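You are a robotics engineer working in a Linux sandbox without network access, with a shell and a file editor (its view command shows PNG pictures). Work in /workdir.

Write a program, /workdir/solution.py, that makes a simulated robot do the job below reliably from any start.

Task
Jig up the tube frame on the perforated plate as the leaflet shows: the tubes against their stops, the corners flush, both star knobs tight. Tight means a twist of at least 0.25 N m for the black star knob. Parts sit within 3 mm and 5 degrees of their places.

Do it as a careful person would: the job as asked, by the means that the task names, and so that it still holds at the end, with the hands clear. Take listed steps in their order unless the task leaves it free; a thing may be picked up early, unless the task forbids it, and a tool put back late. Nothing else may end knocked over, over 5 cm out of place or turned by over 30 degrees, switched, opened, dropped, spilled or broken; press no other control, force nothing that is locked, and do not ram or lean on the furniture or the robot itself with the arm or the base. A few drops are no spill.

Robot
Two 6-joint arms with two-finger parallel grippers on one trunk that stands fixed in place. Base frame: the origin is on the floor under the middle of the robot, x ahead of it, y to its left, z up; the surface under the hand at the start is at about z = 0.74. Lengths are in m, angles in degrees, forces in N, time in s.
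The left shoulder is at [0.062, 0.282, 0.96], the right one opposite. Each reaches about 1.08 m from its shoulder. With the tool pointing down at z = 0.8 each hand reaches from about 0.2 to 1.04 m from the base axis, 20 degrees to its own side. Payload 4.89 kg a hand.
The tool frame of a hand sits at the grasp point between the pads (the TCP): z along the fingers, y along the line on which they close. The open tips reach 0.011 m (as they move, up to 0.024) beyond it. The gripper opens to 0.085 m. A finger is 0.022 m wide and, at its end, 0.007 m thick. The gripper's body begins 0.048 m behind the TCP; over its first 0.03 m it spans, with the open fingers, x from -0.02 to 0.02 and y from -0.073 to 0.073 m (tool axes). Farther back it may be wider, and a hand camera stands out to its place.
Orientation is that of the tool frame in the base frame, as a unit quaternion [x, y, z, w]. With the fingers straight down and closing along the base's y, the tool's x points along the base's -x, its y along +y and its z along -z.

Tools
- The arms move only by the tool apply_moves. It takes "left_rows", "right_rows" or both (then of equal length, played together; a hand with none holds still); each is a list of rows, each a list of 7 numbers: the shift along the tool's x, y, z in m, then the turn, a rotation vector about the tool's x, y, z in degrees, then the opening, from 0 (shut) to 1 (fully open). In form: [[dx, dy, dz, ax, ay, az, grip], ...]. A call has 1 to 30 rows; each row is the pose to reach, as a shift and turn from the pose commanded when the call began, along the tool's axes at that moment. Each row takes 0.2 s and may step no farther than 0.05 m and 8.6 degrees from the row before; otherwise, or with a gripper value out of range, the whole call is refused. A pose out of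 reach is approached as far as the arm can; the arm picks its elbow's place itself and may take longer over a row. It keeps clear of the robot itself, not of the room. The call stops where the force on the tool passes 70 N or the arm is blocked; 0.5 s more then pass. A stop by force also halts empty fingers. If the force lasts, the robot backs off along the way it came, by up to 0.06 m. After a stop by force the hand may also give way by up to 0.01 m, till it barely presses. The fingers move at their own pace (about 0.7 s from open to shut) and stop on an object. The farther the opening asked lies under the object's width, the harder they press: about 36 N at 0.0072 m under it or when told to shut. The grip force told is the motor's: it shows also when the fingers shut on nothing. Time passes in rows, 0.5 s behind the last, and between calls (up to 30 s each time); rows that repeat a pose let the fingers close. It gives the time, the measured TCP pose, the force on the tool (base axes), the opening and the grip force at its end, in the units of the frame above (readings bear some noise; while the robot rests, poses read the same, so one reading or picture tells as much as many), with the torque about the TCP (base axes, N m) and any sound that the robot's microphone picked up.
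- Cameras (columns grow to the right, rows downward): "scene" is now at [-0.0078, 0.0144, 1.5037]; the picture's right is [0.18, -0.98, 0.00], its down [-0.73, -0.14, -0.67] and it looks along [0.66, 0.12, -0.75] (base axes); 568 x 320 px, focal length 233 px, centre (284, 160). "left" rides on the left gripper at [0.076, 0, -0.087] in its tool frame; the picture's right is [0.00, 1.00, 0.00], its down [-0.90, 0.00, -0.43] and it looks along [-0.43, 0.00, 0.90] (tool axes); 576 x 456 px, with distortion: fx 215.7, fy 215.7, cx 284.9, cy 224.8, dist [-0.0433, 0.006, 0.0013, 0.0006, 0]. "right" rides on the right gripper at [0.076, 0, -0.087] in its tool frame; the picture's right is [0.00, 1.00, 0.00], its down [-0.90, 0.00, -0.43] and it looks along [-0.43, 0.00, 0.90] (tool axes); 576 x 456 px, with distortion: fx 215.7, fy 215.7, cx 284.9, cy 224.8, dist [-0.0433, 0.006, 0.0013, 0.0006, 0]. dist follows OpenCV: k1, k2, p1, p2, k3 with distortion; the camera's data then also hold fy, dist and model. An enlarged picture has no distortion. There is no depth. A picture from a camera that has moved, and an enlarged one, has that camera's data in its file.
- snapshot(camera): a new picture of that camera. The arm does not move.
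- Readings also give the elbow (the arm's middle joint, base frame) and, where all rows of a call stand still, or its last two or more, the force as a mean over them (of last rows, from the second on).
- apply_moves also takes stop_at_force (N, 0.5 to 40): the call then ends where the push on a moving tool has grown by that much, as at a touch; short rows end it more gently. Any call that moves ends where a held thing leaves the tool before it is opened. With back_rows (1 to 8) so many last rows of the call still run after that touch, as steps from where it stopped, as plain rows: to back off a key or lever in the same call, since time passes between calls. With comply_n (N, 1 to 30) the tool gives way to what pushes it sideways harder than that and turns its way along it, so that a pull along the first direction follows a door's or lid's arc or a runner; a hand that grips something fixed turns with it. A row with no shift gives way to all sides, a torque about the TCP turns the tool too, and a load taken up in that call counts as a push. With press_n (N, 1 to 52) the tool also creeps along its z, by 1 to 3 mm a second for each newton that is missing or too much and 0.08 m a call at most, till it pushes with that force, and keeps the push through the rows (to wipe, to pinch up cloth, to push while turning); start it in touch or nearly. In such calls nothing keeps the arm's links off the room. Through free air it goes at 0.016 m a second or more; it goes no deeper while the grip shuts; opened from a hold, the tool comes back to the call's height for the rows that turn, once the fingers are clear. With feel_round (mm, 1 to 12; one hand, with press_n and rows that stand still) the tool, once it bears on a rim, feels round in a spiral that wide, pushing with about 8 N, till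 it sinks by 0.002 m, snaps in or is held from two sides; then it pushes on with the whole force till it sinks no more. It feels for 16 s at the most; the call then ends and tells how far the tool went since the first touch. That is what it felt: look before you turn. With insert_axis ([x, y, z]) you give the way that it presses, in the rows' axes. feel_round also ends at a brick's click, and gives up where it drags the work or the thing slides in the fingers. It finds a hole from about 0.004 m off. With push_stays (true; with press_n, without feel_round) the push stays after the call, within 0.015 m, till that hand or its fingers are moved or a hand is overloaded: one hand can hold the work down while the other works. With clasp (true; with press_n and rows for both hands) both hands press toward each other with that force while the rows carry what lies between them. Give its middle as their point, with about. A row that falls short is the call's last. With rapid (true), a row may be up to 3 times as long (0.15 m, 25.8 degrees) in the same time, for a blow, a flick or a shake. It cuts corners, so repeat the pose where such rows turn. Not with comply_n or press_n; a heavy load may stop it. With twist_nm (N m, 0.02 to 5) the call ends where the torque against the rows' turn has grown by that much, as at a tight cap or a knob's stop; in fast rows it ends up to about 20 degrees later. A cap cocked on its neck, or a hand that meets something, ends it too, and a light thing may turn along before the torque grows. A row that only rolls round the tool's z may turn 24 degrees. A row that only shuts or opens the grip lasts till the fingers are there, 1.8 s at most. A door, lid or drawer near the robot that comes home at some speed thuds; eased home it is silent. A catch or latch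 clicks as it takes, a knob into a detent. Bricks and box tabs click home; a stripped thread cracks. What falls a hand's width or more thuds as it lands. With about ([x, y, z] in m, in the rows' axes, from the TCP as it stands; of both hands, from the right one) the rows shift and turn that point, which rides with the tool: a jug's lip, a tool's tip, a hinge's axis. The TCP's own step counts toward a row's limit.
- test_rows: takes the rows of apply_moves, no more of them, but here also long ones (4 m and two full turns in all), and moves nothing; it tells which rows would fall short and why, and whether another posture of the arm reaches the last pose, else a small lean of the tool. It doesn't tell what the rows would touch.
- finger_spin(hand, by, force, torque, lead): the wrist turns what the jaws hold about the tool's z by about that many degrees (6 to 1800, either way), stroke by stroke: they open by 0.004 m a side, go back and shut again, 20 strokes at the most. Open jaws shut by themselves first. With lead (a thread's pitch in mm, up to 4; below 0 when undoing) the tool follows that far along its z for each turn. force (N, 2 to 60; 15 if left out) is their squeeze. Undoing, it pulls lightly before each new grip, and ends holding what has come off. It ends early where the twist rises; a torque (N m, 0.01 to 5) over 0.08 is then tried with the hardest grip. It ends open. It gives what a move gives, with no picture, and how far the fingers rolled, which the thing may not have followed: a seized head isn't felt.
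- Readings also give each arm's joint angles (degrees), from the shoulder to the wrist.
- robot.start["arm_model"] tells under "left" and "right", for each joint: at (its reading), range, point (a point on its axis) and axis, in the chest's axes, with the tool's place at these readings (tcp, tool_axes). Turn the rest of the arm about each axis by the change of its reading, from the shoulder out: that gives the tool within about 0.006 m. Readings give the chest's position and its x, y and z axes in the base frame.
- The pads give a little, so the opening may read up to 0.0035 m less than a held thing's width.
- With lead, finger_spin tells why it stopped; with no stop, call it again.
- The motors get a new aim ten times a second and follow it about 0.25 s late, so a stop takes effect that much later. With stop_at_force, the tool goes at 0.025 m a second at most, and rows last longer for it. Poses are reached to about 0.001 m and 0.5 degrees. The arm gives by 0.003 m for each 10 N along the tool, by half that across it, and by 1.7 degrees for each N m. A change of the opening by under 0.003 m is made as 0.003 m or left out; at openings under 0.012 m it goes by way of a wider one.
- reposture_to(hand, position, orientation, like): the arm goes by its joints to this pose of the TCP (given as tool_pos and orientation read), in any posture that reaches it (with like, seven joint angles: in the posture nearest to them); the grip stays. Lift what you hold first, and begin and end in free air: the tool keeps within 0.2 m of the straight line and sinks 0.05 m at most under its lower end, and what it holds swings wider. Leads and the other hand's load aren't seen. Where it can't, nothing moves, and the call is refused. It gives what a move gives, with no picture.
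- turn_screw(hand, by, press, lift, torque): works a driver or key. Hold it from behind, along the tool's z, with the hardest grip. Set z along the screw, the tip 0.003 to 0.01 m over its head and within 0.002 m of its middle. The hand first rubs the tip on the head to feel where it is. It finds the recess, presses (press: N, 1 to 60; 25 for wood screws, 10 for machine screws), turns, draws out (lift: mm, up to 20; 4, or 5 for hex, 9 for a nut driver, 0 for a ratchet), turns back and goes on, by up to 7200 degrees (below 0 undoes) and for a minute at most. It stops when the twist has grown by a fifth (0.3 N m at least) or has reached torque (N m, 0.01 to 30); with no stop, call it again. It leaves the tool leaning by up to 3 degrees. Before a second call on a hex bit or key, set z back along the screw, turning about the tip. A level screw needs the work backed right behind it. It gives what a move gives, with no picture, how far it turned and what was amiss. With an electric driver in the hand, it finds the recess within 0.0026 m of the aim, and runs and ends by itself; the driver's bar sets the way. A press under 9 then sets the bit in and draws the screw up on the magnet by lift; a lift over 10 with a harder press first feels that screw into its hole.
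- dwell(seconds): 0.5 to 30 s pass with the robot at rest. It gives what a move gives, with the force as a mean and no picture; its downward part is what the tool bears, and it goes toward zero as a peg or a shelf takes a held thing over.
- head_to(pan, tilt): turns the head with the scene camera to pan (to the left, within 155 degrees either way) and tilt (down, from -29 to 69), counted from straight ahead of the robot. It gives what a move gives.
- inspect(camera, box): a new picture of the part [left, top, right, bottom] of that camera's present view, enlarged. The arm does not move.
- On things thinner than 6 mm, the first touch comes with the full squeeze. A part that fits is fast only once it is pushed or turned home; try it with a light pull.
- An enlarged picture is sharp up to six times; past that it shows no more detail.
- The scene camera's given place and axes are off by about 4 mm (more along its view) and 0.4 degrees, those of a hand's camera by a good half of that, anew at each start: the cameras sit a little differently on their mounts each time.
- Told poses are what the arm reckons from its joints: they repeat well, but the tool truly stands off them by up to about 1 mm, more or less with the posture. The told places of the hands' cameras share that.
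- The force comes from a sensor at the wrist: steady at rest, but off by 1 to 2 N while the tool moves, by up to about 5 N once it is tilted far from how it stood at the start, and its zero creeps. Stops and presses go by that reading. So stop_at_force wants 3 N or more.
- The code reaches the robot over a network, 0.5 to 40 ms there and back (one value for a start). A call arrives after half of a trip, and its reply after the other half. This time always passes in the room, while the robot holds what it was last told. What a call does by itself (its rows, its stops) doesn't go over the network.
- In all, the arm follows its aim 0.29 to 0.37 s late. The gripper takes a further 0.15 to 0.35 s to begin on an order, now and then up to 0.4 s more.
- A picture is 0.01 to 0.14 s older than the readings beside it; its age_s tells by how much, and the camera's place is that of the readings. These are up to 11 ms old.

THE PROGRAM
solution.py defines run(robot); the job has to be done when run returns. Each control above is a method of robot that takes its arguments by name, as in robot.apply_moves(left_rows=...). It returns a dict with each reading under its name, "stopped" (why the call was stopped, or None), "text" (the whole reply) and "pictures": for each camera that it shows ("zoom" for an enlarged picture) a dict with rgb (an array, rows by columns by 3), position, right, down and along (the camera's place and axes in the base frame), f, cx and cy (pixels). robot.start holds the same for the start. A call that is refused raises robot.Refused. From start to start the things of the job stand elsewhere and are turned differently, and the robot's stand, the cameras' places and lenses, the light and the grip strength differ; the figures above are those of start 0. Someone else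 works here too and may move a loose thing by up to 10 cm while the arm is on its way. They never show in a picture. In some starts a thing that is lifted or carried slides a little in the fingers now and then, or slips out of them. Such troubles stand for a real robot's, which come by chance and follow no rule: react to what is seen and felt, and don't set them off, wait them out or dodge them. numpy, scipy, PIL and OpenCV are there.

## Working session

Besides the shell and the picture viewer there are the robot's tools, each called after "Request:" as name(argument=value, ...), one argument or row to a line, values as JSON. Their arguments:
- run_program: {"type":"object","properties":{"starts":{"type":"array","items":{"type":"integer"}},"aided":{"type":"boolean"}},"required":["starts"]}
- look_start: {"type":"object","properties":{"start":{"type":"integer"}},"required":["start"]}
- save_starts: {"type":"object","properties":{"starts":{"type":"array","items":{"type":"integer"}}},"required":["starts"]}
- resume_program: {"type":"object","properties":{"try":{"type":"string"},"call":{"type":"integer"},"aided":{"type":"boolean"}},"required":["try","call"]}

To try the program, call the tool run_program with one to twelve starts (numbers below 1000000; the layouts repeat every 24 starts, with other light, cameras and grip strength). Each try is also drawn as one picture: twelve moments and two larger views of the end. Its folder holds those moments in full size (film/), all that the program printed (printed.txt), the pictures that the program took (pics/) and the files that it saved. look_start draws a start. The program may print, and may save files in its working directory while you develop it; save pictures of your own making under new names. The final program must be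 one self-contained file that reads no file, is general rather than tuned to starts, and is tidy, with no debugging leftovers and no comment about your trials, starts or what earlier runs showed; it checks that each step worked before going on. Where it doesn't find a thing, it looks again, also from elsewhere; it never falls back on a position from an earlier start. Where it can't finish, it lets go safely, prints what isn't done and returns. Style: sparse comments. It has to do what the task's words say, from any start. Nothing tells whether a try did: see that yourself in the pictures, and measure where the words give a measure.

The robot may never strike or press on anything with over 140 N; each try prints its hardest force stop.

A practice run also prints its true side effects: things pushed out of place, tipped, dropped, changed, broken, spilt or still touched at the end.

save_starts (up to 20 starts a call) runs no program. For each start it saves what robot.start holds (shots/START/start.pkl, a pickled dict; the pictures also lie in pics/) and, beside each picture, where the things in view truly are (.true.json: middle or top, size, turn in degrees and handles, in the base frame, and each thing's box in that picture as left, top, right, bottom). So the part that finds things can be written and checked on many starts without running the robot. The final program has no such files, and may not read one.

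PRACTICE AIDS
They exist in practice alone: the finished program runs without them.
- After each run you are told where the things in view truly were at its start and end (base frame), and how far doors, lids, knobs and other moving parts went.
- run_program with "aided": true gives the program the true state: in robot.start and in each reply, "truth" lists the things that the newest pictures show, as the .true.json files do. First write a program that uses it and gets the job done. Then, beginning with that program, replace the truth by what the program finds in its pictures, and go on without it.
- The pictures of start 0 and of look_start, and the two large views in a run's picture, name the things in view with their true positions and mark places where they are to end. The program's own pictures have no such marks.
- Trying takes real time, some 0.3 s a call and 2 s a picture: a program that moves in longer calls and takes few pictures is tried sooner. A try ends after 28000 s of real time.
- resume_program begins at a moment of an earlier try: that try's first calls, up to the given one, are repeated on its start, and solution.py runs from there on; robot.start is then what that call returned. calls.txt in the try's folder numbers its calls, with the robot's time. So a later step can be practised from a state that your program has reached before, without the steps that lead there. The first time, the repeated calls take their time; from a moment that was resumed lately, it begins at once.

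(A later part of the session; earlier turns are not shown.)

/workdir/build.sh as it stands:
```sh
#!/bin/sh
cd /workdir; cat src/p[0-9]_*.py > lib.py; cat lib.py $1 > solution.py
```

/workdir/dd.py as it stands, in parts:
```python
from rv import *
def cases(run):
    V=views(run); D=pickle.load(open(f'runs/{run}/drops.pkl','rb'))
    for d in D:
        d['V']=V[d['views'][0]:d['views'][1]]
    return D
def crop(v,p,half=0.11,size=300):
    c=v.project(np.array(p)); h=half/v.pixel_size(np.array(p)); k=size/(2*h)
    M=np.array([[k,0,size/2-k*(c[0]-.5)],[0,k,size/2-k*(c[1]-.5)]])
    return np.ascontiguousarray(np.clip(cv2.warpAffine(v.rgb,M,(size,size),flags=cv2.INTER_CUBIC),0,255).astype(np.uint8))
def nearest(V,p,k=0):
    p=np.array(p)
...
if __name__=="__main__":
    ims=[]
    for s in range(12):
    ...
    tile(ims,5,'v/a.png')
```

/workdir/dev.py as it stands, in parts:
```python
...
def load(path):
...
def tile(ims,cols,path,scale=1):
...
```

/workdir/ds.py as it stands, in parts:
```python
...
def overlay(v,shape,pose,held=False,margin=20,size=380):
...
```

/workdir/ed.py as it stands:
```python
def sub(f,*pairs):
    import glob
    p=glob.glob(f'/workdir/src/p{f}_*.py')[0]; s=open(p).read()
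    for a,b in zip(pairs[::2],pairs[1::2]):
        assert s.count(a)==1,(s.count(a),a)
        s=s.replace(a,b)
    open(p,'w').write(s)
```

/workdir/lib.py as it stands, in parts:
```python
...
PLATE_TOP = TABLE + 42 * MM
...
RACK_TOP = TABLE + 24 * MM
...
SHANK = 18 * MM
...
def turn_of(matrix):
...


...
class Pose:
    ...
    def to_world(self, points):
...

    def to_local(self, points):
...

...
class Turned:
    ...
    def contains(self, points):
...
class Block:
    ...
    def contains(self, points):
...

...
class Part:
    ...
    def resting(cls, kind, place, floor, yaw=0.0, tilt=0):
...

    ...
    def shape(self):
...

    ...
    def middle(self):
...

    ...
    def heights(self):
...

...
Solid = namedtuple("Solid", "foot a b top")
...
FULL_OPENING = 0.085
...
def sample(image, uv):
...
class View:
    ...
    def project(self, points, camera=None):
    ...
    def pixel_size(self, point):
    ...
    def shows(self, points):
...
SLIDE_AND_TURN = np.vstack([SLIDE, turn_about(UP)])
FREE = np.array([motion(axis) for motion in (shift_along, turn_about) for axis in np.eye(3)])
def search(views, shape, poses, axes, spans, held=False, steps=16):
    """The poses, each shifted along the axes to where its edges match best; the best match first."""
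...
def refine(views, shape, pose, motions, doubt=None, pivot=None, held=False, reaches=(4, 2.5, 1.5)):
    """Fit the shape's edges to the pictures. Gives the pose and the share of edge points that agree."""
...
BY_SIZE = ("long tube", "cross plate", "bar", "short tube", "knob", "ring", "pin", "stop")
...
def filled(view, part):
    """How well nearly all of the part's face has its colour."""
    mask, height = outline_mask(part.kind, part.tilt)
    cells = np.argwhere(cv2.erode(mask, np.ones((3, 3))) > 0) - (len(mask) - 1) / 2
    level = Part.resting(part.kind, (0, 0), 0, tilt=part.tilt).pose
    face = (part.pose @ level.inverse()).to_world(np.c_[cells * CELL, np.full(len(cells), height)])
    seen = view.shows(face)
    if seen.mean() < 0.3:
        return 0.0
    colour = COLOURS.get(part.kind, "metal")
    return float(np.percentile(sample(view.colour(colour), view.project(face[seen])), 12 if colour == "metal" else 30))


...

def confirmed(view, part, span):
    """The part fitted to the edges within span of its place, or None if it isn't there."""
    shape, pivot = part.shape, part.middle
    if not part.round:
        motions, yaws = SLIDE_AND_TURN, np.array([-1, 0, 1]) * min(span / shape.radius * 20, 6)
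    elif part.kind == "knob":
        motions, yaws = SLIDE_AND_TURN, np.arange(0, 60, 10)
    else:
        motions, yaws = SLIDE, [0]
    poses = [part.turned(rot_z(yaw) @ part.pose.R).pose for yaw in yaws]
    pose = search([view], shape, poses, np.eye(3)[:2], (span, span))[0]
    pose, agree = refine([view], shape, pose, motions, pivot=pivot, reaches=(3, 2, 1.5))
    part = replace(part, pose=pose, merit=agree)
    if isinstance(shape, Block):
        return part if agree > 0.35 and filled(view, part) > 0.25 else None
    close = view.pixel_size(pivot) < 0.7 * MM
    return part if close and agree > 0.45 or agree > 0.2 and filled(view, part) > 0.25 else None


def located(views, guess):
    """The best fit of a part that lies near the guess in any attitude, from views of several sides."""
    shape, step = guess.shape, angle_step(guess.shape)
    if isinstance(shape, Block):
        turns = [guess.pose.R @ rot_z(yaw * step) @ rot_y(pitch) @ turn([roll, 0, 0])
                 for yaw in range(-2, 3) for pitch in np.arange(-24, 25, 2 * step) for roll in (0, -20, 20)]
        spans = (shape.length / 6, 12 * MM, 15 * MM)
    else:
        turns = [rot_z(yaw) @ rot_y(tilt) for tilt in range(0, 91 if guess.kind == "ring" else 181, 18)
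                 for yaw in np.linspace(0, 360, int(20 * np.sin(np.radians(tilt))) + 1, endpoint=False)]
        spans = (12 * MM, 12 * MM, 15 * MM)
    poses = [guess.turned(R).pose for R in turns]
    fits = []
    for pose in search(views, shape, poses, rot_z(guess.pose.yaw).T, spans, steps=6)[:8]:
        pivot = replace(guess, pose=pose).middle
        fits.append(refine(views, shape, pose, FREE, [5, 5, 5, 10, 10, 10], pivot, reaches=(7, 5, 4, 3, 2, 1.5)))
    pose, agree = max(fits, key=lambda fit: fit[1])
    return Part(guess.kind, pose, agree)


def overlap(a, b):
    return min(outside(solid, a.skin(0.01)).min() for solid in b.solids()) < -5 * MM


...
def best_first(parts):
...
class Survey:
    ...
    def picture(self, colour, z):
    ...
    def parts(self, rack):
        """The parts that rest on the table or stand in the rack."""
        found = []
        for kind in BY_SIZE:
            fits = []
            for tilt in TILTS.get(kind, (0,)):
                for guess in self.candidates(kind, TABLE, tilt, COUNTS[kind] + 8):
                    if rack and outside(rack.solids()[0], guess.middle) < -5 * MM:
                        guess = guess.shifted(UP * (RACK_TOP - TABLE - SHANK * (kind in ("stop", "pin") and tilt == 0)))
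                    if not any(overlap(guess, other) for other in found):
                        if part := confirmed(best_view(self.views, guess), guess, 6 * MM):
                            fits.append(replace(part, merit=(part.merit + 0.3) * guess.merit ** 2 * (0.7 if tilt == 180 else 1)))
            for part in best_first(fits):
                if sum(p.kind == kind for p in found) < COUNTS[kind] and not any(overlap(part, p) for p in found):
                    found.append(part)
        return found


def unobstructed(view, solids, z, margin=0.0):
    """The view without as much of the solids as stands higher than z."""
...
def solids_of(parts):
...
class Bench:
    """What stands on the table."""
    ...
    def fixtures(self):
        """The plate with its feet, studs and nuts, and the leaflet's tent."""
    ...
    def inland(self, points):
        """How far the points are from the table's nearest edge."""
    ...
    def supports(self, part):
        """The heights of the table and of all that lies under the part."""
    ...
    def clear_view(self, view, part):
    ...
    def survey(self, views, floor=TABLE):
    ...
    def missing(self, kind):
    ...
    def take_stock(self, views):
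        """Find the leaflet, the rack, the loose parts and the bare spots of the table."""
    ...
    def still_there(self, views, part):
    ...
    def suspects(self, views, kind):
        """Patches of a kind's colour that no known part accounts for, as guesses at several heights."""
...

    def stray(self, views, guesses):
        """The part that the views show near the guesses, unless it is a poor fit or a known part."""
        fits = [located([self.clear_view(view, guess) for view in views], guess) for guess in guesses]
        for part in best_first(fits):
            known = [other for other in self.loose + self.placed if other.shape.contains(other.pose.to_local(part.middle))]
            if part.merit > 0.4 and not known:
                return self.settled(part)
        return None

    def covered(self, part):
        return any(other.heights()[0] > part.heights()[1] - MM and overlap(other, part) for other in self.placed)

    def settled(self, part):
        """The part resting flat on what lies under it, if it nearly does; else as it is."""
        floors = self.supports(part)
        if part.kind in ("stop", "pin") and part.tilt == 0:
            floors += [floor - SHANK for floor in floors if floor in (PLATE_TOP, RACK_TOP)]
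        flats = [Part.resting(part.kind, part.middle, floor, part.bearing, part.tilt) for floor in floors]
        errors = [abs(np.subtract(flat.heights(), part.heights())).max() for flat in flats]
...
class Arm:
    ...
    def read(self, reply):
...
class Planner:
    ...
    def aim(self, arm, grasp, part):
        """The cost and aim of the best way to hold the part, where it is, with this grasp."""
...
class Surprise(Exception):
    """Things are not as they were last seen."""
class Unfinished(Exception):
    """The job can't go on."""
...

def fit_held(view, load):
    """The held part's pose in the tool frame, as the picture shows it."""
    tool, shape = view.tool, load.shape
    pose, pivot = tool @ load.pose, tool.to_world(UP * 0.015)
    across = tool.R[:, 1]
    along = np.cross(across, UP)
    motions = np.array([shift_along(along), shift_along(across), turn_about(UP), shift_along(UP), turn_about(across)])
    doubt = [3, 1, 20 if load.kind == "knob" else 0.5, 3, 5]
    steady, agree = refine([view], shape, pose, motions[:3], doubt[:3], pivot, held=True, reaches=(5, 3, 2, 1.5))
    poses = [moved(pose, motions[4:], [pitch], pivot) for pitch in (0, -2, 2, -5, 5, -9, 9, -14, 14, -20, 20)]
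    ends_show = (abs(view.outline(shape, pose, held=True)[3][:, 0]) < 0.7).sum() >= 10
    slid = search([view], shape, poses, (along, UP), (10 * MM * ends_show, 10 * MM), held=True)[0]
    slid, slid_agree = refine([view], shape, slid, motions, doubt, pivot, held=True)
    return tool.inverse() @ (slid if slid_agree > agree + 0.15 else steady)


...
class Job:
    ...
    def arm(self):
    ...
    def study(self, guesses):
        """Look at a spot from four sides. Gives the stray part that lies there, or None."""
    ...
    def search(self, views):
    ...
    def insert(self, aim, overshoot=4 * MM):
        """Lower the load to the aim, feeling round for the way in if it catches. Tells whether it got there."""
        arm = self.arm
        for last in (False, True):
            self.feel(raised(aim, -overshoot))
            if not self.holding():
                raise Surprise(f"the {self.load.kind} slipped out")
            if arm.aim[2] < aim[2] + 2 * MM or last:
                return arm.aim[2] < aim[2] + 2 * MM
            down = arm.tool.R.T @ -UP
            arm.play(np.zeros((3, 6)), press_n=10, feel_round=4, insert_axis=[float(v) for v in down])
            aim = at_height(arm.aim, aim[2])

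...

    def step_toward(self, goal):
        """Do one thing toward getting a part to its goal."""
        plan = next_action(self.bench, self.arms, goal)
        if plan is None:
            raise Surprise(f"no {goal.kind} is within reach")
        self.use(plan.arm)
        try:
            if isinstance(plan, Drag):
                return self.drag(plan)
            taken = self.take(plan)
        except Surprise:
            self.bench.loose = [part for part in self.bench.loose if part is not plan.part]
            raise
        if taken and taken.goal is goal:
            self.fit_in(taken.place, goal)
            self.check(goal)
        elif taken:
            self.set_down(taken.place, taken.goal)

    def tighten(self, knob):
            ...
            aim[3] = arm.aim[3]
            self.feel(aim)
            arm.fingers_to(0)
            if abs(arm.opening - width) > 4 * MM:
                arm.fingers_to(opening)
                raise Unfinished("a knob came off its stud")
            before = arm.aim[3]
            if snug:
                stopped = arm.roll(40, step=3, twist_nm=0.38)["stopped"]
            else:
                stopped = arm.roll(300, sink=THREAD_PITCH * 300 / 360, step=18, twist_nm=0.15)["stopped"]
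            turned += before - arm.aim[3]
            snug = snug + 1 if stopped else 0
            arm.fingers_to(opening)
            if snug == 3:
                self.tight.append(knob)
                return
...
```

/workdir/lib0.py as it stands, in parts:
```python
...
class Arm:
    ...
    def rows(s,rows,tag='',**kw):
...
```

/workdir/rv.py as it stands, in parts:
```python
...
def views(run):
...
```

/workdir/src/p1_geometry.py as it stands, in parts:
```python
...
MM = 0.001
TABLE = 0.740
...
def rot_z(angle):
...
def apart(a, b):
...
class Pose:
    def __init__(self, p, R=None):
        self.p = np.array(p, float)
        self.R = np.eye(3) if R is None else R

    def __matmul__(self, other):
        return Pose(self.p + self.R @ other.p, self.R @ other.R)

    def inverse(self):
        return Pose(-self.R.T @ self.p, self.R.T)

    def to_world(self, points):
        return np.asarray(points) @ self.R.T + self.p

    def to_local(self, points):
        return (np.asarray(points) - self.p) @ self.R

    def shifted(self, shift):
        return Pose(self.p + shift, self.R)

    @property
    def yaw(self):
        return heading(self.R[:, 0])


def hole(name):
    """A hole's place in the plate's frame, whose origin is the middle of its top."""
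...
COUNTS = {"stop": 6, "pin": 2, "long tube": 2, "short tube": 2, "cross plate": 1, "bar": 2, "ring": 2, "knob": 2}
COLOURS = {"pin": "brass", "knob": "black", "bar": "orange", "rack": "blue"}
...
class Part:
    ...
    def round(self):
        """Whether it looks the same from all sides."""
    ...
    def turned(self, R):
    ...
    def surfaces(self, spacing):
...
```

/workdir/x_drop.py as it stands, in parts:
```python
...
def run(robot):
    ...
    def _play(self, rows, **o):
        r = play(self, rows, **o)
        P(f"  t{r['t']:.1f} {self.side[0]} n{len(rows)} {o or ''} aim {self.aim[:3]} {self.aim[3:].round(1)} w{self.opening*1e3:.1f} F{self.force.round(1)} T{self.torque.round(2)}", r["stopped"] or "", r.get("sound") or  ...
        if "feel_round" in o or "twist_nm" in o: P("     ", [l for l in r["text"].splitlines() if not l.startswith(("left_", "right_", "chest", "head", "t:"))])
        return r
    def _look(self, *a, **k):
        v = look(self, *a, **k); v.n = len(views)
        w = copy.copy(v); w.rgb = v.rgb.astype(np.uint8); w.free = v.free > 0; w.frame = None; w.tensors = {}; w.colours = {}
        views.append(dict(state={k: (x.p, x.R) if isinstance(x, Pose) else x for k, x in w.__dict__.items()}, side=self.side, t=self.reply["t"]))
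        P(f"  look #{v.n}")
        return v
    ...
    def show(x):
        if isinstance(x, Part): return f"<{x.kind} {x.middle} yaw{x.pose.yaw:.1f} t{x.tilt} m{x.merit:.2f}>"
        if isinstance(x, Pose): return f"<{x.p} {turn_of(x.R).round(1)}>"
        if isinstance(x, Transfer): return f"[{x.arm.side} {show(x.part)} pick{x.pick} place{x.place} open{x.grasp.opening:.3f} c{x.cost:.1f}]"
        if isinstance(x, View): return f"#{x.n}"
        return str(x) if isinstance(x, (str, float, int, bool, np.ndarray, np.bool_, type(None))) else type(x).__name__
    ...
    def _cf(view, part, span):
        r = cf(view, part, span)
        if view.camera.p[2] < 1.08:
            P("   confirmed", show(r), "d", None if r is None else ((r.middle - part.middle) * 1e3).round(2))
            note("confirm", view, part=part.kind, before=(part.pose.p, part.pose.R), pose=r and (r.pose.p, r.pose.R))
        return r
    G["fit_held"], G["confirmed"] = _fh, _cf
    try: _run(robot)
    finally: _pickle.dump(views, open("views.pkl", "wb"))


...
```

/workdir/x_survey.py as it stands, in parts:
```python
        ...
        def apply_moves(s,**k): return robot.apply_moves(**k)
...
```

```bash
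cd /workdir && cat > t_sus.py <<'E'
from dd import *
import time
np.set_printoptions(precision=0,suppress=True,linewidth=200)
NAME={'silver stop':'stop','brass locating pin':'pin','long square tube':'long tube','short square tube':'short tube','orange clamp bar':'bar','thrust ring':'ring','drilled cross plate':'cross plate','black star knob':'knob'}
for s in map(int,sys.argv[1:]):
    D=cases(f'021_start{s}'); B=Bench(Pose(*D[0]['plate'])); B.take_stock(D[0]['V'])
    for i in range(1,len(D)):
        d=D[i]; T={(t['name'],tuple(np.round(t['centre'],3))):t for t in d['truth']}
        prev={(t['name'],tuple(np.round(t['centre'],3))) for t in D[i-1]['truth']}
        B.placed=[Part(k,Pose(p,R)) for k,p,R in d['placed']]
        new=[t for (n,c),t in T.items() if not any(n==m and np.linalg.norm(np.array(c)-e)<.004 for m,e in prev) and not any(np.linalg.norm(p.middle-c)<.004 for p in B.placed)]
        if not new: continue
        t0=time.time(); was=B.loose; B.loose=[p for p in was if B.still_there(d['V'],p)]
        lost=[p.kind for p in was if p not in B.loose and any(NAME[n]==p.kind and np.linalg.norm(p.middle-c)<.005 for n,c in T)]
        print(s,i,'wrongly lost',lost,'missing',{k:B.missing(k) for k in COUNTS if B.missing(k)},f'{time.time()-t0:.0f}s')
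        for t in new:
            k=NAME[t['name']]; t0=time.time(); G=B.suspects(d['V'],k); c=np.array(t['centre']); t1=time.time()
            groups=[]
            while G:
                near=[g for g in G if apart(g.middle,G[0].middle)<.04]; G=[g for g in G if g not in near]; groups.append(near)
            hit=[n for n,g in enumerate(groups) if min(apart(x.middle,c) for x in g)<.03]
            print('    ',k,(c-[*B.plate.p[:2],.74])*1e3,'t',t['tilt'],'rank',hit,[round(g[0].merit,2) for g in groups[:5]],f'{t1-t0:.0f}s',end=' ')
            if hit:
                g=groups[hit[0]]; V=sorted([v for v in d['V'] if v.shows(c[None])[0]],key=lambda v:np.linalg.norm(v.camera.p-c))[:3]
                fits=best_first(located([B.clear_view(v,x) for v in V],x) for x in g); f=fits[0]; f2=B.settled(f)
                print(len(g),len(V),'fit',(f.middle-c)*1e3,'tilt',round(np.degrees(np.arccos(f.pose.R[2,2]))),'m',round(f.merit,2),'snap',f2 is not f,f'{time.time()-t1:.0f}s'); B.loose.append(f2)
            else: print()
E
python3 t_sus.py 0 1 2 3 4 7 > /tmp/o1 2>&1 & python3 t_sus.py 6 8 9 10 11 > /tmp/o2 2>&1; wait; cat /tmp/o1 /tmp/o2
```

```text
0 1 wrongly lost [] missing {'stop': 1} 3s
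     stop [ -7. -12.  62.] t 0 rank [6] [0.45, 0.45, 0.45, 0.42, 0.41] 8s 1 3 fit [ 1.  1. -0.] tilt 5 m 0.75 snap True 3s
0 2 wrongly lost [] missing {'stop': 1, 'knob': 1} 3s
     stop [ 54. 158.  13.] t 90 rank [] [0.44, 0.44, 0.43, 0.4, 0.38] 7s 
1 1 wrongly lost [] missing {'pin': 1} 3s
     pin [23.  0. 66.] t 0 rank [0] [0.57] 5s 5 3 fit [ 0. -1. -0.] tilt 1 m 0.74 snap True 12s
1 2 wrongly lost [] missing {'pin': 1} 2s
     pin [ 31. -35.  53.] t 90 rank [0] [0.7] 5s 7 3 fit [ 0. -1. -0.] tilt 92 m 0.37 snap True 15s
1 3 wrongly lost [] missing {'long tube': 2} 2s
     long tube [  22. -247.   12.] t 0 rank [1] [0.84, 0.79, 0.59, 0.56, 0.48] 7s 1 3 fit [-0. -2.  1.] tilt 4 m 0.92 snap True 11s
     long tube [ -28. -292.   12.] t 0 rank [0] [0.84, 0.59, 0.56, 0.48, 0.4] 6s 2 3 fit [-1. -0.  1.] tilt 3 m 0.83 snap True 15s
1 4 wrongly lost [] missing {'long tube': 1} 2s
     long tube [-73.  -2.  58.] t 22 rank [0] [0.6, 0.51, 0.48, 0.48, 0.39] 6s 2 3 fit [1. 1. 1.] tilt 23 m 0.75 snap False 19s
2 1 wrongly lost [] missing {'stop': 1} 2s
     stop [ 14. 184.  20.] t 180 rank [0] [0.6, 0.52, 0.48, 0.44, 0.44] 7s 2 3 fit [-0. -1. -1.] tilt 177 m 0.7 snap True 4s
3 1 wrongly lost [] missing {'long tube': 1, 'knob': 1} 6s
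     long tube [ -28. -308.   12.] t 0 rank [0] [0.79, 0.54, 0.49, 0.46, 0.4] 12s 1 3 fit [0. 0. 1.] tilt 0 m 0.89 snap True 9s
3 2 wrongly lost [] missing {'short tube': 1, 'knob': 1} 3s
     short tube [ -14. -129.   60.] t 10 rank [0] [0.54, 0.47, 0.46, 0.42, 0.4] 6s 1 3 fit [-1.  0. -1.] tilt 7 m 0.64 snap False 4s
4 1 wrongly lost [] missing {'pin': 1} 3s
     pin [190. 236.  12.] t 79 rank [0] [0.76] 7s 7 3 fit [  2.  20. -11.] tilt 134 m 0.4 snap False 19s
4 2 wrongly lost [] missing {'short tube': 1} 4s
     short tube [-119. -370.   12.] t 0 rank [0] [0.85, 0.66, 0.56, 0.54, 0.53] 7s 1 2 fit [ 0. -1. -0.] tilt 0 m 0.85 snap True 2s
4 3 wrongly lost [] missing {'short tube': 1} 2s
     short tube [   1. -122.   60.] t 165 rank [2] [0.66, 0.56, 0.55, 0.54, 0.52] 5s 1 3 fit [-0.  0. -2.] tilt 12 m 0.82 snap False 2s
7 1 wrongly lost [] missing {'bar': 1, 'knob': 1} 3s
     bar [ -6. 125.  73.] t 0 rank [0] [0.73, 0.26, 0.26, 0.17, 0.17] 5s 4 3 fit [ 1.  1. -0.] tilt 1 m 0.76 snap True 15s
6 1 wrongly lost [] missing {'stop': 1} 3s
     stop [-47. 191.  13.] t 90 rank [0] [0.61, 0.5, 0.47, 0.45, 0.43] 7s 4 3 fit [11.  8. -9.] tilt 11 m 0.5 snap False 9s
6 2 wrongly lost [] missing {'stop': 1} 3s
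     stop [ 50. 405.  13.] t 90 rank [0] [0.71, 0.46, 0.46, 0.45, 0.44] 7s 1 3 fit [ 7. 12. -8.] tilt 15 m 0.35 snap False 2s
6 3 wrongly lost [] missing {'stop': 1} 2s
     stop [-159.  335.   13.] t 90 rank [0] [0.71, 0.55, 0.47, 0.45, 0.44] 7s 1 2 fit [-0.  6. -8.] tilt 18 m 0.45 snap False 1s
6 4 wrongly lost [] missing {'stop': 1} 3s
     stop [ 29. 520.  13.] t 90 rank [0] [0.75, 0.5, 0.47, 0.44, 0.43] 8s 2 3 fit [  7. -12.  -6.] tilt 15 m 0.36 snap False 4s
8 2 wrongly lost [] missing {'short tube': 1} 3s
     short tube [ 102. -381.   12.] t 0 rank [0] [0.79, 0.41, 0.35, 0.32, 0.32] 5s 1 3 fit [ 1.  0. -1.] tilt 1 m 0.97 snap True 1s
8 3 wrongly lost [] missing {'ring': 1} 1s
     ring [ -1. 191.   4.] t 0 rank [0] [0.61, 0.38, 0.36, 0.35, 0.34] 1s 2 3 fit [2. 0. 2.] tilt 3 m 0.67 snap True 3s
8 4 wrongly lost [] missing {'ring': 1} 1s
     ring [ -5. -36.  46.] t 0 rank [0] [0.65, 0.39, 0.36, 0.34, 0.33] 1s 2 3 fit [2. 1. 1.] tilt 10 m 0.76 snap True 3s
9 1 wrongly lost [] missing {'stop': 2} 3s
     stop [-168.  213.   20.] t 0 rank [0] [0.81, 0.75, 0.47, 0.46, 0.43] 9s 2 2 fit [ 0.  1. -1.] tilt 1 m 0.63 snap True 4s
9 2 wrongly lost [] missing {'ring': 1} 3s
     ring [  2. -42.  46.] t 180 rank [0] [0.61, 0.35, 0.34, 0.24, 0.23] 1s 1 3 fit [0. 0. 2.] tilt 3 m 0.72 snap True 2s
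10 1 wrongly lost [] missing {'ring': 1} 6s
     ring [-49. 512.   4.] t 0 rank [0] [0.61, 0.44, 0.38, 0.35, 0.32] 2s 1 2 fit [ 1.  0. -0.] tilt 10 m 0.75 snap True 1s
11 1 wrongly lost [] missing {'long tube': 1} 4s
     long tube [ 120. -284.   12.] t 90 rank [0] [0.76, 0.58, 0.43, 0.42, 0.35] 8s 5 3 fit [ 2.  0. -2.] tilt 1 m 0.52 snap True 66s
11 2 wrongly lost [] missing {'long tube': 1} 2s
     long tube [ -65. -204.   53.] t 81 rank [1] [0.59, 0.53, 0.48, 0.39, 0.38] 7s 5 3 fit [ 2.  1. -3.] tilt 22 m 0.72 snap False 50s
11 5 wrongly lost [] missing {'short tube': 1} 1s
     short tube [-20. -52.  69.] t 166 rank [5] [0.57, 0.55, 0.53, 0.5, 0.48] 4s 2 3 fit [-0.  2. -4.] tilt 16 m 0.63 snap False 5s
```

```bash
cd /workdir && cat > /tmp/a.py <<'E'
from dd import *
np.set_printoptions(precision=0,suppress=True,linewidth=200)
ims=[]
for s,i,k in ((0,1,'stop'),(11,5,'short tube')):
    D=cases(f'021_start{s}'); B=Bench(Pose(*D[0]['plate'])); B.take_stock(D[0]['V']); d=D[i]
    B.placed=[Part(k,Pose(p,R)) for k,p,R in d['placed']]; B.loose=[p for p in B.loose if B.still_there(d['V'],p)]
    G=B.suspects(d['V'],k)
    for g in G[:8]: print((g.middle-[*B.plate.p[:2],.74])*1e3,g.tilt,round(g.merit,2))
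    alike = solids_of(p for p in B.loose + B.placed if COLOURS.get(p.kind) == COLOURS.get(k))
    V=[unobstructed(v,alike,TABLE,.002) for v in d['V']]
    for fl in (0,.044): ims.append(B.survey(V,TABLE+fl).picture('metal',TABLE+fl+.025)*255)
tile(ims,2,'v/a.png')
E
python3 /tmp/a.py
```

```text
[ 178. -220.   56.] 90 0.45
[270. 162.  56.] 90 0.45
[244.  70.  34.] 90 0.45
[262. 134.  56.] 90 0.44
[252.  96.  56.] 90 0.43
[ 180. -226.   79.] 90 0.42
[ 278. -652.   12.] 90 0.42
[260. 138.  34.] 90 0.41
[202.  36.  56.] 0 0.57
[202. -42.  56.] 0 0.55
[ 212. -232.   79.] 0 0.53
[204.  94.  79.] 0 0.5
[ 208. -140.   79.] 0 0.48
[ 204. -110.   56.] 0 0.48
[ -2. -46.  56.] 0 0.45
[ 316. -652.   12.] 0 0.43
```

View /workdir/v/a.png

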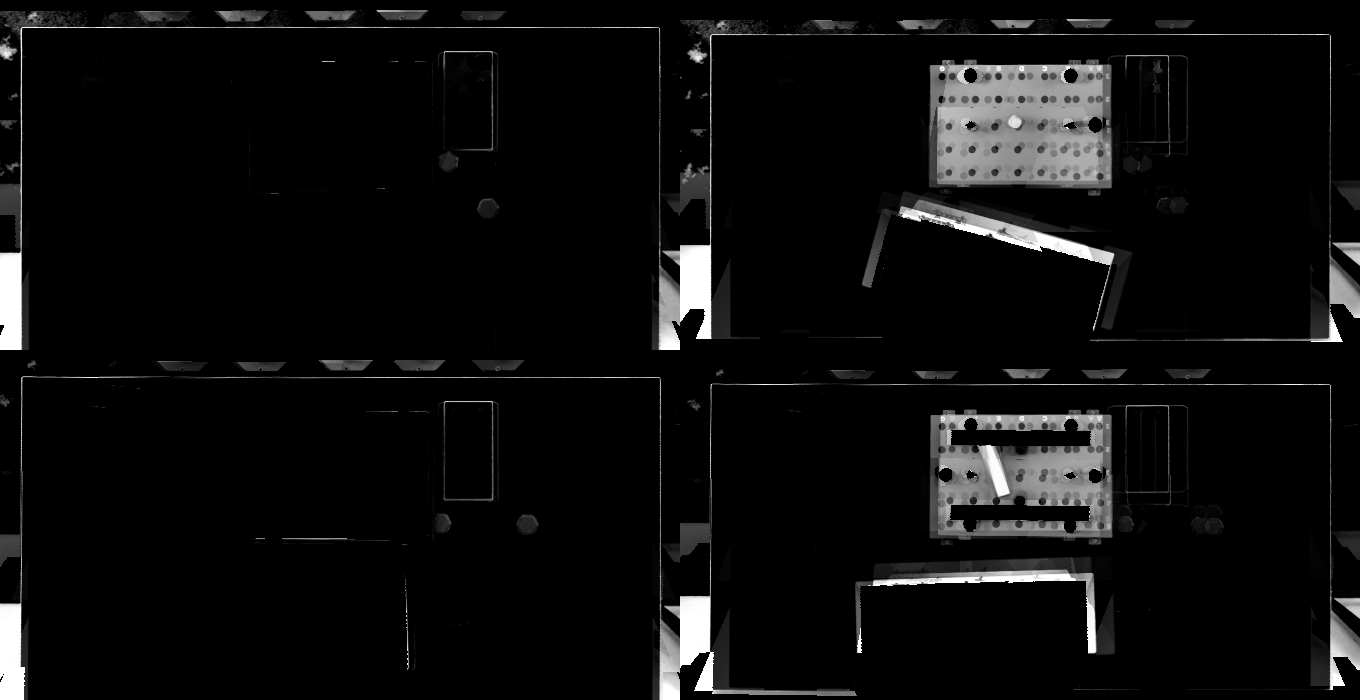

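```bash
cd /workdir && cat > /tmp/e.py <<'E'
from ed import sub
sub(3,'''        """The plate with its feet, studs and nuts, and the leaflet's tent."""''','''        """The plate with its feet, studs and nuts."""''',
'''        for share in np.arange(0, 1, 1 / 15) if self.leaflet else ():
            ridge = self.leaflet.pose @ Pose([0.083, 0, 0])
            solids.append(Solid(ridge, 0.003 + 0.095 * (1 - share), 0.213, TABLE + 0.285 * (share + 1 / 15)))
        return solids

    def solids(self, but=None):
        return self.fixtures() + solids_of(p for p in [self.rack] + self.loose + self.placed if p and p is not but)
''','''        return solids

    def tent(self):
        """The leaflet, which stands like a roof behind its front edge."""
        return [Solid(self.leaflet.pose @ Pose([0.083, 0, 0]), 0.098 - 0.095 * share, 0.213, TABLE + 0.019 + 0.285 * share)
                for share in np.arange(0, 1, 1 / 15) if self.leaflet]

    def solids(self, but=None):
        parts = [part for part in [self.rack] + self.loose + self.placed if part and part is not but]
        return self.fixtures() + self.tent() + solids_of(parts)
''','''[unobstructed(view, self.fixtures(), floor) for view in views]''','''[unobstructed(unobstructed(view, self.tent(), TABLE), self.fixtures(), floor) for view in views]''',
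'self.inland(guess.middle) > -0.02','self.inland(guess.middle) > 0',
'''floor + height)
        shape, yaws''','''floor + height) ** (1 if floor < PLATE_TOP else 2)
        shape, yaws''')
E
python3 /tmp/e.py; sh build.sh; cat > /tmp/a.py <<'E'
from dd import *
import lib
np.set_printoptions(precision=0,suppress=True,linewidth=200)
D=cases('021_start6'); B=Bench(Pose(*D[0]['plate'])); B.take_stock(D[0]['V']); ims=[]
for i in (1,2,3,4):
    d=D[i]; B.placed=[Part(k,Pose(p,R)) for k,p,R in d['placed']]; B.loose=[p for p in B.loose if B.still_there(d['V'],p)]
    g=B.suspects(d['V'],'stop')[0]; c=g.middle
    V=[B.clear_view(v,g) for v in sorted([v for v in d['V'] if v.shows(c[None])[0]],key=lambda v:np.linalg.norm(v.camera.p-c))[:3]]
    rf=lib.refine; out=[]
    def r2(*a,**k):
        r=rf(*a,**k); out.append((round(np.degrees(np.arccos(a[2].R[2,2]))),round(np.degrees(np.arccos(r[0].R[2,2]))),round(r[1],2))); return r
    lib.refine=r2; f=located(V,g); lib.refine=rf
    p,a=refine(V,g.shape,g.pose,FREE,[5,5,5,10,10,10],g.middle,reaches=(4,3,2,1.5))
    print(g.tilt,g.middle[2],out,'from guess',round(a,2))
    ims+=[overlay(v,g.shape,q,size=230) for v in V[:2] for q in (f.pose,p)]
tile(ims,4,'v/a.png')
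E
python3 /tmp/a.py
```

```text
90 0.7525 [(36, 36, 0.37), (18, 8, 0.47), (36, 47, 0.43), (72, 85, 0.38), (18, 11, 0.5), (36, 47, 0.5), (90, 88, 0.36), (36, 44, 0.35)] from guess 0.34
90 0.7525 [(18, 14, 0.28), (18, 15, 0.35), (18, 20, 0.24), (54, 61, 0.3), (18, 20, 0.29), (0, 5, 0.34), (90, 95, 0.19), (18, 13, 0.28)] from guess 0.38
90 0.7525 [(18, 14, 0.31), (0, 11, 0.35), (54, 49, 0.25), (18, 16, 0.26), (18, 10, 0.38), (18, 13, 0.34), (72, 72, 0.35), (90, 105, 0.26)] from guess 0.3
90 0.7525 [(144, 150, 0.31), (18, 22, 0.33), (144, 152, 0.3), (162, 163, 0.28), (54, 45, 0.33), (18, 20, 0.29), (36, 29, 0.34), (72, 75, 0.35)] from guess 0.4
```

View /workdir/v/a.png

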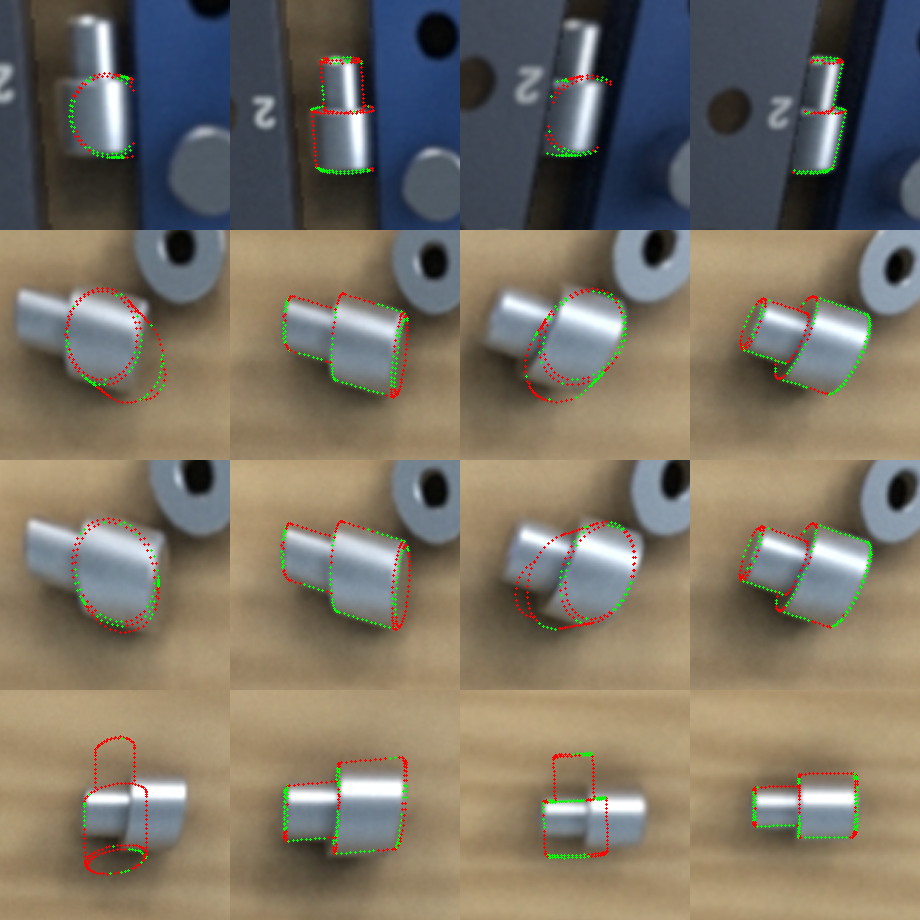

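```bash
cd /workdir && cat > /tmp/e.py <<'E'
from ed import sub
sub(3,'''def located(views, guess):''','''def contrast(views, part):
    """How much more of the part's colour lies within its outline than in a band round it."""
    within, round_it = [[0.0]], [[0.0]]
    for view in views:
        body, size = np.zeros(view.free.shape, np.uint8), 2 * int(5 * MM / view.pixel_size(part.middle)) + 1
        for points in part.surfaces(1):
            cv2.fillConvexPoly(body, cv2.convexHull(view.project(points).astype(np.int32)), 1)
        band = cv2.dilate(body, np.ones((size, size), np.uint8)) - body
        colour = view.colour(part.colour)
        within.append(colour[body * view.free > 0])
        round_it.append(colour[band * view.free > 0])
    return float(np.concatenate(within).mean() - np.concatenate(round_it).mean())


def located(views, guess):''',
'''    poses = [guess.turned(R).pose for R in turns]
    fits = []
    for pose in search(views, shape, poses, rot_z(guess.pose.yaw).T, spans, steps=6)[:8]:
        pivot = replace(guess, pose=pose).middle
        fits.append(refine(views, shape, pose, FREE, [5, 5, 5, 10, 10, 10], pivot, reaches=(7, 5, 4, 3, 2, 1.5)))
    pose, agree = max(fits, key=lambda fit: fit[1])
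    return Part(guess.kind, pose, agree)
''','''    poses = search(views, shape, [guess.turned(R).pose for R in turns], rot_z(guess.pose.yaw).T, spans, steps=6)
    rough = [Part(guess.kind, pose) for pose in poses[:130]]
    fits = []
    for part in [guess] + rough[:4] + sorted(rough[4:], key=lambda part: -contrast(views, part))[:5]:
        pose, agree = refine(views, shape, part.pose, FREE, [5, 5, 5, 10, 10, 10], part.middle, reaches=(7, 5, 4, 3, 2, 1.5))
        fits.append(Part(guess.kind, pose, agree + contrast(views, Part(guess.kind, pose))))
    return best_first(fits)[0]
''','''    colour = COLOURS.get(part.kind, "metal")
    return float(np.percentile(sample(view.colour(colour), view.project(face[seen])), 12 if colour == "metal" else 30))
''','''    values = sample(view.colour(part.colour), view.project(face[seen]))
    return float(np.percentile(values, 12 if part.colour == "metal" else 30))
''','part.merit > 0.4 and','part.merit > 0.7 and')
sub(1,'''    @property
    def middle(self):''','''    @property
    def colour(self):
        return COLOURS.get(self.kind, "metal")

    @property
    def middle(self):''')
sub(6,'''        for kind in BY_SIZE:
            guesses = bench.suspects(views, kind) if bench.missing(kind) else []
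            for _ in range(4 + bench.missing(kind)):
                if guesses and bench.missing(kind):
                    near = [guess for guess in guesses if apart(guess.middle, guesses[0].middle) < 0.04]
                    guesses = [guess for guess in guesses if guess not in near]
                    bench.loose += filter(None, [self.study(near)])
''','''        guesses = best_first(guess for kind in COUNTS if bench.missing(kind) for guess in bench.suspects(views, kind))
        for _ in range(4 + 2 * sum(map(bench.missing, COUNTS))):
            if guesses:
                near = [guess for guess in guesses if apart(guess.middle, guesses[0].middle) < 0.04]
                bench.loose += filter(None, [self.study(near[:6])])
                guesses = [guess for guess in guesses if guess not in near and bench.missing(guess.kind)]
''')
E
python3 /tmp/e.py; sh build.sh; python3 t_sus.py 0 1 2 3 4 7 > /tmp/o1 2>&1 & python3 t_sus.py 6 8 9 10 11 > /tmp/o2 2>&1; wait; cat /tmp/o1 /tmp/o2 | grep -v wrongly
```

```text
     stop [ -7. -12.  62.] t 0 rank [0] [0.48, 0.33] 6s 1 3 fit [ 1.  1. -0.] tilt 5 m 1.04 snap True 3s
     stop [ 54. 158.  13.] t 90 rank [] [0.32, 0.32] 6s 
     pin [23.  0. 66.] t 0 rank [0] [0.46] 4s 5 3 fit [ 0. -1. -1.] tilt 2 m 1.26 snap True 13s
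     pin [ 31. -35.  53.] t 90 rank [0] [0.64] 4s 5 3 fit [ 0. -1. -0.] tilt 92 m 0.98 snap True 13s
     long tube [  22. -247.   12.] t 0 rank [1] [0.84, 0.79, 0.5, 0.42, 0.37] 7s 1 3 fit [-0. -2.  1.] tilt 4 m 1.72 snap True 10s
     long tube [ -28. -292.   12.] t 0 rank [0] [0.84, 0.5, 0.42, 0.37, 0.35] 7s 2 3 fit [-1. -0.  1.] tilt 3 m 1.58 snap True 16s
     long tube [-73.  -2.  58.] t 22 rank [0] [0.72, 0.44, 0.33, 0.32] 7s 2 3 fit [ 1.  1. -3.] tilt 20 m 1.2 snap False 20s
     stop [ 14. 184.  20.] t 180 rank [0] [0.6] 6s 2 3 fit [-0. -1. -1.] tilt 177 m 1.31 snap True 5s
     long tube [ -28. -308.   12.] t 0 rank [0] [0.79, 0.35, 0.33, 0.18] 7s 1 3 fit [0. 0. 1.] tilt 0 m 1.7 snap True 10s
     short tube [ -14. -129.   60.] t 10 rank [0] [0.67, 0.19] 5s 3 3 fit [0. 0. 1.] tilt 8 m 1.22 snap False 13s
     pin [190. 236.  12.] t 79 rank [0] [0.76, 0.14] 4s 7 3 fit [ 0. -1.  1.] tilt 78 m 1.0 snap True 16s
     short tube [-119. -370.   12.] t 0 rank [0] [0.85, 0.33, 0.29, 0.26] 3s 1 2 fit [-0. -1. -0.] tilt 0 m 1.65 snap True 1s
     short tube [   1. -122.   60.] t 165 rank [0] [0.7, 0.29, 0.28, 0.27] 3s 2 3 fit [-0.  0. -2.] tilt 12 m 1.26 snap False 3s
     bar [ -6. 125.  73.] t 0 rank [0] [0.8, 0.29, 0.29, 0.16, 0.16] 5s 6 3 fit [ 1.  1. -0.] tilt 1 m 1.69 snap True 21s
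     stop [-47. 191.  13.] t 90 rank [0] [0.61] 7s 4 3 fit [ 1.  1. -1.] tilt 94 m 0.99 snap True 8s
     stop [ 50. 405.  13.] t 90 rank [0] [0.71] 6s 1 3 fit [ 1.  1. -1.] tilt 91 m 1.11 snap True 2s
     stop [-159.  335.   13.] t 90 rank [0] [0.71, 0.24] 6s 2 2 fit [ 1. -0. -0.] tilt 92 m 1.0 snap True 3s
     stop [ 29. 520.  13.] t 90 rank [0] [0.75, 0.58, 0.37, 0.27] 7s 2 3 fit [-0.  2. -0.] tilt 83 m 1.1 snap True 4s
     short tube [ 102. -381.   12.] t 0 rank [0] [0.79, 0.32] 3s 1 3 fit [ 1.  1. -1.] tilt 2 m 1.75 snap True 1s
     ring [ -1. 191.   4.] t 0 rank [0] [0.61, 0.31, 0.19] 1s 2 3 fit [2. 0. 4.] tilt 12 m 1.3 snap False 3s
     ring [ -5. -36.  46.] t 0 rank [0] [0.66, 0.31, 0.19] 1s 3 3 fit [2. 1. 2.] tilt 12 m 1.27 snap False 8s
     stop [-168.  213.   20.] t 0 rank [0] [0.81, 0.75] 9s 2 2 fit [-1.  4. -2.] tilt 8 m 1.32 snap True 3s
     ring [  2. -42.  46.] t 180 rank [0] [0.57] 2s 1 3 fit [0. 0. 2.] tilt 3 m 1.24 snap True 3s
     ring [-49. 512.   4.] t 0 rank [0] [0.61, 0.32, 0.25] 1s 1 2 fit [ 1. -0.  1.] tilt 6 m 1.4 snap True 1s
     long tube [ 120. -284.   12.] t 90 rank [0] [0.76, 0.35, 0.31, 0.23, 0.21] 7s 2 3 fit [ 1.  0. -3.] tilt 1 m 1.25 snap True 18s
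     long tube [ -65. -204.   53.] t 81 rank [0] [0.59, 0.27, 0.25, 0.24, 0.21] 8s 5 3 fit [ 2.  1. -3.] tilt 22 m 1.36 snap False 50s
     short tube [-20. -52.  69.] t 166 rank [0] [0.55, 0.27, 0.26] 3s 2 3 fit [ 1. -0. -2.] tilt 11 m 1.12 snap False 4s
```

```bash
cd /workdir && cat > /tmp/e.py <<'E'
from ed import sub
s=open('src/p3_finding.py').read()
def cut(a,b,new):
    global s
    i=s.index(a); j=s.index(b,i) if b else len(s); s=s[:i]+new+s[j:]
cut('    fits = []\n    for part in [guess]','def overlap','''    starts = [guess] + rough[:4] + sorted(rough[4:], key=lambda part: -contrast(views, part))[:5]
    return best_first(fitted(views, part, FREE) for part in starts)[0]


''')
s=s.replace('def located(views, guess):','''def fitted(views, part, motions):
    doubt = [5 if motion[:3].any() else 10 for motion in motions]
    pose, agree = refine(views, part.shape, part.pose, motions, doubt, part.middle, reaches=(7, 5, 4, 3, 2, 1.5))
    return Part(part.kind, pose, agree + contrast(views, Part(part.kind, pose)))


def located(views, guess):''')
cut('    def stray',None,'''    def stray(self, views, guesses):
        """The part that the views show near the guesses, or None. It rests flat unless it clearly fits better askew."""
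        fits = [located([self.clear_view(view, guess) for view in views], guess) for guess in guesses]
        for part in best_first(fits):
            if part.merit > 0.7 and not any(p.shape.contains(p.pose.to_local(part.middle)) for p in self.loose + self.placed):
                floors = self.supports(part)
                if part.kind in ("stop", "pin") and part.tilt == 0:
                    floors += [floor - SHANK for floor in floors if floor in (PLATE_TOP, RACK_TOP)]
                floor = min(floors, key=lambda z: abs(z - part.heights()[0]))
                flat = Part.resting(part.kind, part.middle, floor, part.bearing, part.tilt)
                flat = fitted([self.clear_view(view, part) for view in views], flat, SLIDE_AND_TURN)
                gap = abs(np.subtract(flat.heights(), part.heights())).max()
                return flat if gap < 3 * MM or gap < 8 * MM and flat.merit > part.merit - 0.12 else part
        return None

    def covered(self, part):
        return any(other.heights()[0] > part.heights()[1] - MM and overlap(other, part) for other in self.placed)
''')
open('src/p3_finding.py','w').write(s)
E
python3 /tmp/e.py
cat > x_debug.py <<'E'


# ======== development logging only
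import pickle as _pickle, time as _time
_run = run
TRUTH = {}
def run(robot):
    log = open("log.txt", "w"); views = []; events = []
    def P(*a):
        print(*a, file=log, flush=True)
    np.set_printoptions(precision=4, suppress=True, linewidth=200)
    play, look = Arm.play, Arm.look
    class Tap:
        def __getattr__(self, n): return getattr(robot, n)
        def inspect(self, **k):
            r = robot.inspect(**k); TRUTH[len(views)] = r.get("truth") or []; return r
    def _play(self, rows, **o):
        r = play(self, rows, **o)
        P(f"  t{r['t']:.1f} {self.side[0]} n{len(rows)} {o or ''} aim {self.aim[:3]} {self.aim[3:].round(1)} w{self.opening*1e3:.1f} F{self.force.round(1)} T{self.torque.round(2)}", r["stopped"] or "", r.get("sound") or "")
        if "feel_round" in o or "twist_nm" in o: P("     ", [l for l in r["text"].splitlines() if not l.startswith(("left_", "right_", "chest", "head", "t:"))])
        return r
    def _look(self, *a, **k):
        v = look(self, *a, **k); v.n = len(views)
        w = copy.copy(v); w.rgb = v.rgb.astype(np.uint8); w.free = v.free > 0; w.frame = None; w.tensors = {}; w.colours = {}
        views.append(dict(state={k: (x.p, x.R) if isinstance(x, Pose) else x for k, x in w.__dict__.items()}, side=self.side, t=self.reply["t"], truth=TRUTH.get(v.n)))
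        P(f"  look #{v.n}")
        return v
    Arm.play, Arm.look = _play, _look
    def show(x):
        if isinstance(x, Part): return f"<{x.kind} {x.middle} b{x.bearing:.1f} t{np.degrees(np.arccos(np.clip(x.pose.R[2,2],-1,1))):.0f} m{x.merit:.2f}>"
        if isinstance(x, Pose): return f"<{x.p} {turn_of(x.R).round(1)}>"
        if isinstance(x, Transfer): return f"[{x.arm.side} {show(x.part)} pick{x.pick} place{x.place} open{x.grasp.opening:.3f} c{x.cost:.1f}]"
        if isinstance(x, Drag): return f"[{x.arm.side} {show(x.part)} pick{x.pick} shift{x.shift} c{x.cost:.1f}]"
        if isinstance(x, View): return f"#{x.n}"
        if isinstance(x, list) and x: return f"{len(x)}x{show(x[0])}"
        return str(x) if isinstance(x, (str, float, int, bool, np.ndarray, np.bool_, type(None))) else type(x).__name__
    def note(kind, v, **k): views[v.n].setdefault("notes", []).append(dict(what=kind, **k))
    pk = lambda p: p and (p.kind, p.pose.p, p.pose.R, p.merit)
    def state(b): return dict(plate=(b.plate.p, b.plate.R), rack=pk(b.rack), leaflet=pk(b.leaflet), bare=b.bare, loose=[pk(p) for p in b.loose], placed=[pk(p) for p in b.placed], misses=list(b.misses))
    def wrap_(name):
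        f = getattr(Job, name)
        def g(self, *a, **k):
            P(name, *map(show, a))
            if name in ("study", "search", "step_toward"):
                events.append(dict(what=name, bench=state(self.bench), n=len(views), args=[pk(p) for p in a[0]] if name == "study" else pk(a[0]) if name == "step_toward" else None, arm=self.arm.side)); e = events[-1]
            try: r = f(self, *a, **k)
            except Exception as x:
                P(" !", name, repr(x)); raise
            if r is not None: P(" ->", name, show(r))
            if name == "study":
                e["result"] = pk(r); c = (r or a[0][0]).middle; rel = lambda c: ((np.array(c) - [*self.bench.plate.p[:2], TABLE]) * 1e3).round().astype(int)
                T = [t for i in range(e["n"], len(views)) for t in TRUTH.get(i, []) if np.linalg.norm(t["centre"] - c) < .03]
                t = min(T, key=lambda t: np.linalg.norm(t["centre"] - c), default=None)
                line = f"STUDY {a[0][0].kind} g{a[0][0].merit:.2f} at {rel(c)} -> " + (f"{r.kind} t{np.degrees(np.arccos(np.clip(r.pose.R[2,2],-1,1))):.0f} m{r.merit:.2f}" if r else "None") + (f" | true t{t['tilt']} err {((c - t['centre']) * 1e3).round().astype(int)}" if t else "")
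                P(line); print(line)
            if name == "search":
                P("   missing", {k: self.bench.missing(k) for k in COUNTS if self.bench.missing(k)}, "plate", show(self.bench.plate)); [P("   ", show(p)) for p in self.bench.loose]
            if name == "as_seen": note("target", a[0], part=r.kind, pose=(r.pose.p, r.pose.R), goal=(a[1].pose.p, a[1].pose.R), plate=(self.bench.plate.p, self.bench.plate.R))
            return r
        setattr(Job, name, g)
    for n in "look_again search study step_toward take look_at as_seen insert set_down fit_in drag check empty_hand tighten".split(): wrap_(n)
    G = globals(); fh, cf = G["fit_held"], G["confirmed"]
    def _fh(view, load):
        r = fh(view, load); d = r.p - load.pose.p
        P("   held", load.kind, "d", (d * 1e3).round(2), "turn", turn_of(r.R @ load.pose.R.T).round(1))
        note("held", view, part=load.kind, before=(load.pose.p, load.pose.R), pose=(r.p, r.R)); return r
    def _cf(view, part, span):
        r = cf(view, part, span)
        if view.camera.p[2] < 1.08:
            P("   confirmed", show(r), "d", None if r is None else ((r.middle - part.middle) * 1e3).round(2))
            note("confirm", view, part=part.kind, before=(part.pose.p, part.pose.R), pose=r and (r.pose.p, r.pose.R))
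        return r
    G["fit_held"], G["confirmed"] = _fh, _cf
    try: _run(Tap())
    finally: _pickle.dump(views, open("views.pkl", "wb")); _pickle.dump(events, open("events.pkl", "wb"))
E
cat > x_inject.py <<'E'


# ======== development: let parts go on the way, and skip a step that fails
_run2 = run
def run(robot):
    rng = np.random.default_rng(int(sum(robot.start["left_tool_pos"]) * 1e4 + robot.start["pictures"]["left"]["rgb"].mean() * 100) + SEED)
    S = dict(arm=None, done=set(), n=0)
    fit, play, proceed = Job.fit_in, Arm.play, Job.proceed
    def _fit(self, aim, goal):
        k = self.goals.index(goal); S["job"] = self
        if k not in S["done"] and S["n"] < MOST:
            S["done"].add(k)
            if rng.random() < CHANCE.get(goal.kind, .3): S["arm"] = self.arm; S["late"] = rng.random() < LATE; S["share"] = rng.uniform(.3, 1) if not S["late"] else rng.uniform(0, .9)
        try: return fit(self, aim, goal)
        finally: S["arm"] = None
    def _play(self, rows, **o):
        if S["arm"] is self and not o:
            job = S["job"]; P = np.array([self.tool.to_world(np.array(r[:3])) for r in rows])
            moving = np.linalg.norm(np.diff(np.vstack([self.tool.p, P])[:, :2], axis=0), axis=1) > .004
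            near = np.flatnonzero(moving) if S["late"] else np.arange(len(P))
            if len(near):
                k = near[int(S["share"] * len(near))]; S["arm"] = None; S["n"] += 1
                g = min((self.opening + .012) / FULL_OPENING, 1)
                R = [[float(v) for v in r] + [float(self.grip if i < k else g)] for i, r in enumerate(rows[:k + 2])]
                self.grip = g
                self.read(robot.apply_moves(**{self.side + "_rows": R}))
                kind = job.load.kind; job.load = None
                raise Surprise(f"DROPPED {kind} at {((P[k] - [*job.bench.plate.p[:2], TABLE]) * 1e3).round().astype(int)}")
        return play(self, rows, **o)
    def _proceed(self, goal):
        if self.goals.index(goal) >= UNTIL: raise Unfinished("dev end")
        try: proceed(self, goal); S["bad"] = 0
        except Surprise as e:
            S["bad"] = S.get("bad", 0) + 1
            if S["bad"] < 3 or "within reach" not in str(e): raise
            print("SKIP", goal.kind); S["bad"] = 0
            self.bench.placed.append(goal); self.tight.append(goal)
            if not self.bench.missing(goal.kind) >= 0: self.bench.loose.remove([p for p in self.bench.loose if p.kind == goal.kind][0])
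    Job.fit_in, Arm.play, Job.proceed = _fit, _play, _proceed
    _run2(robot)
E
cat > inj.sh <<'E'
#!/bin/sh
# inj.sh "SEED=0;MOST=9;LATE=.3;UNTIL=99;CHANCE={}"
cd /workdir; cat src/p[0-9]_*.py > lib.py; (cat lib.py x_debug.py x_inject.py; echo "$1") > solution.py
E
sh inj.sh "SEED=0;MOST=12;LATE=.3;UNTIL=99;CHANCE={k:.4 for k in COUNTS}"; python3 -c "import solution"; python3 -m pyflakes lib.py 2>/dev/null | head
```

```text
(no output)
```

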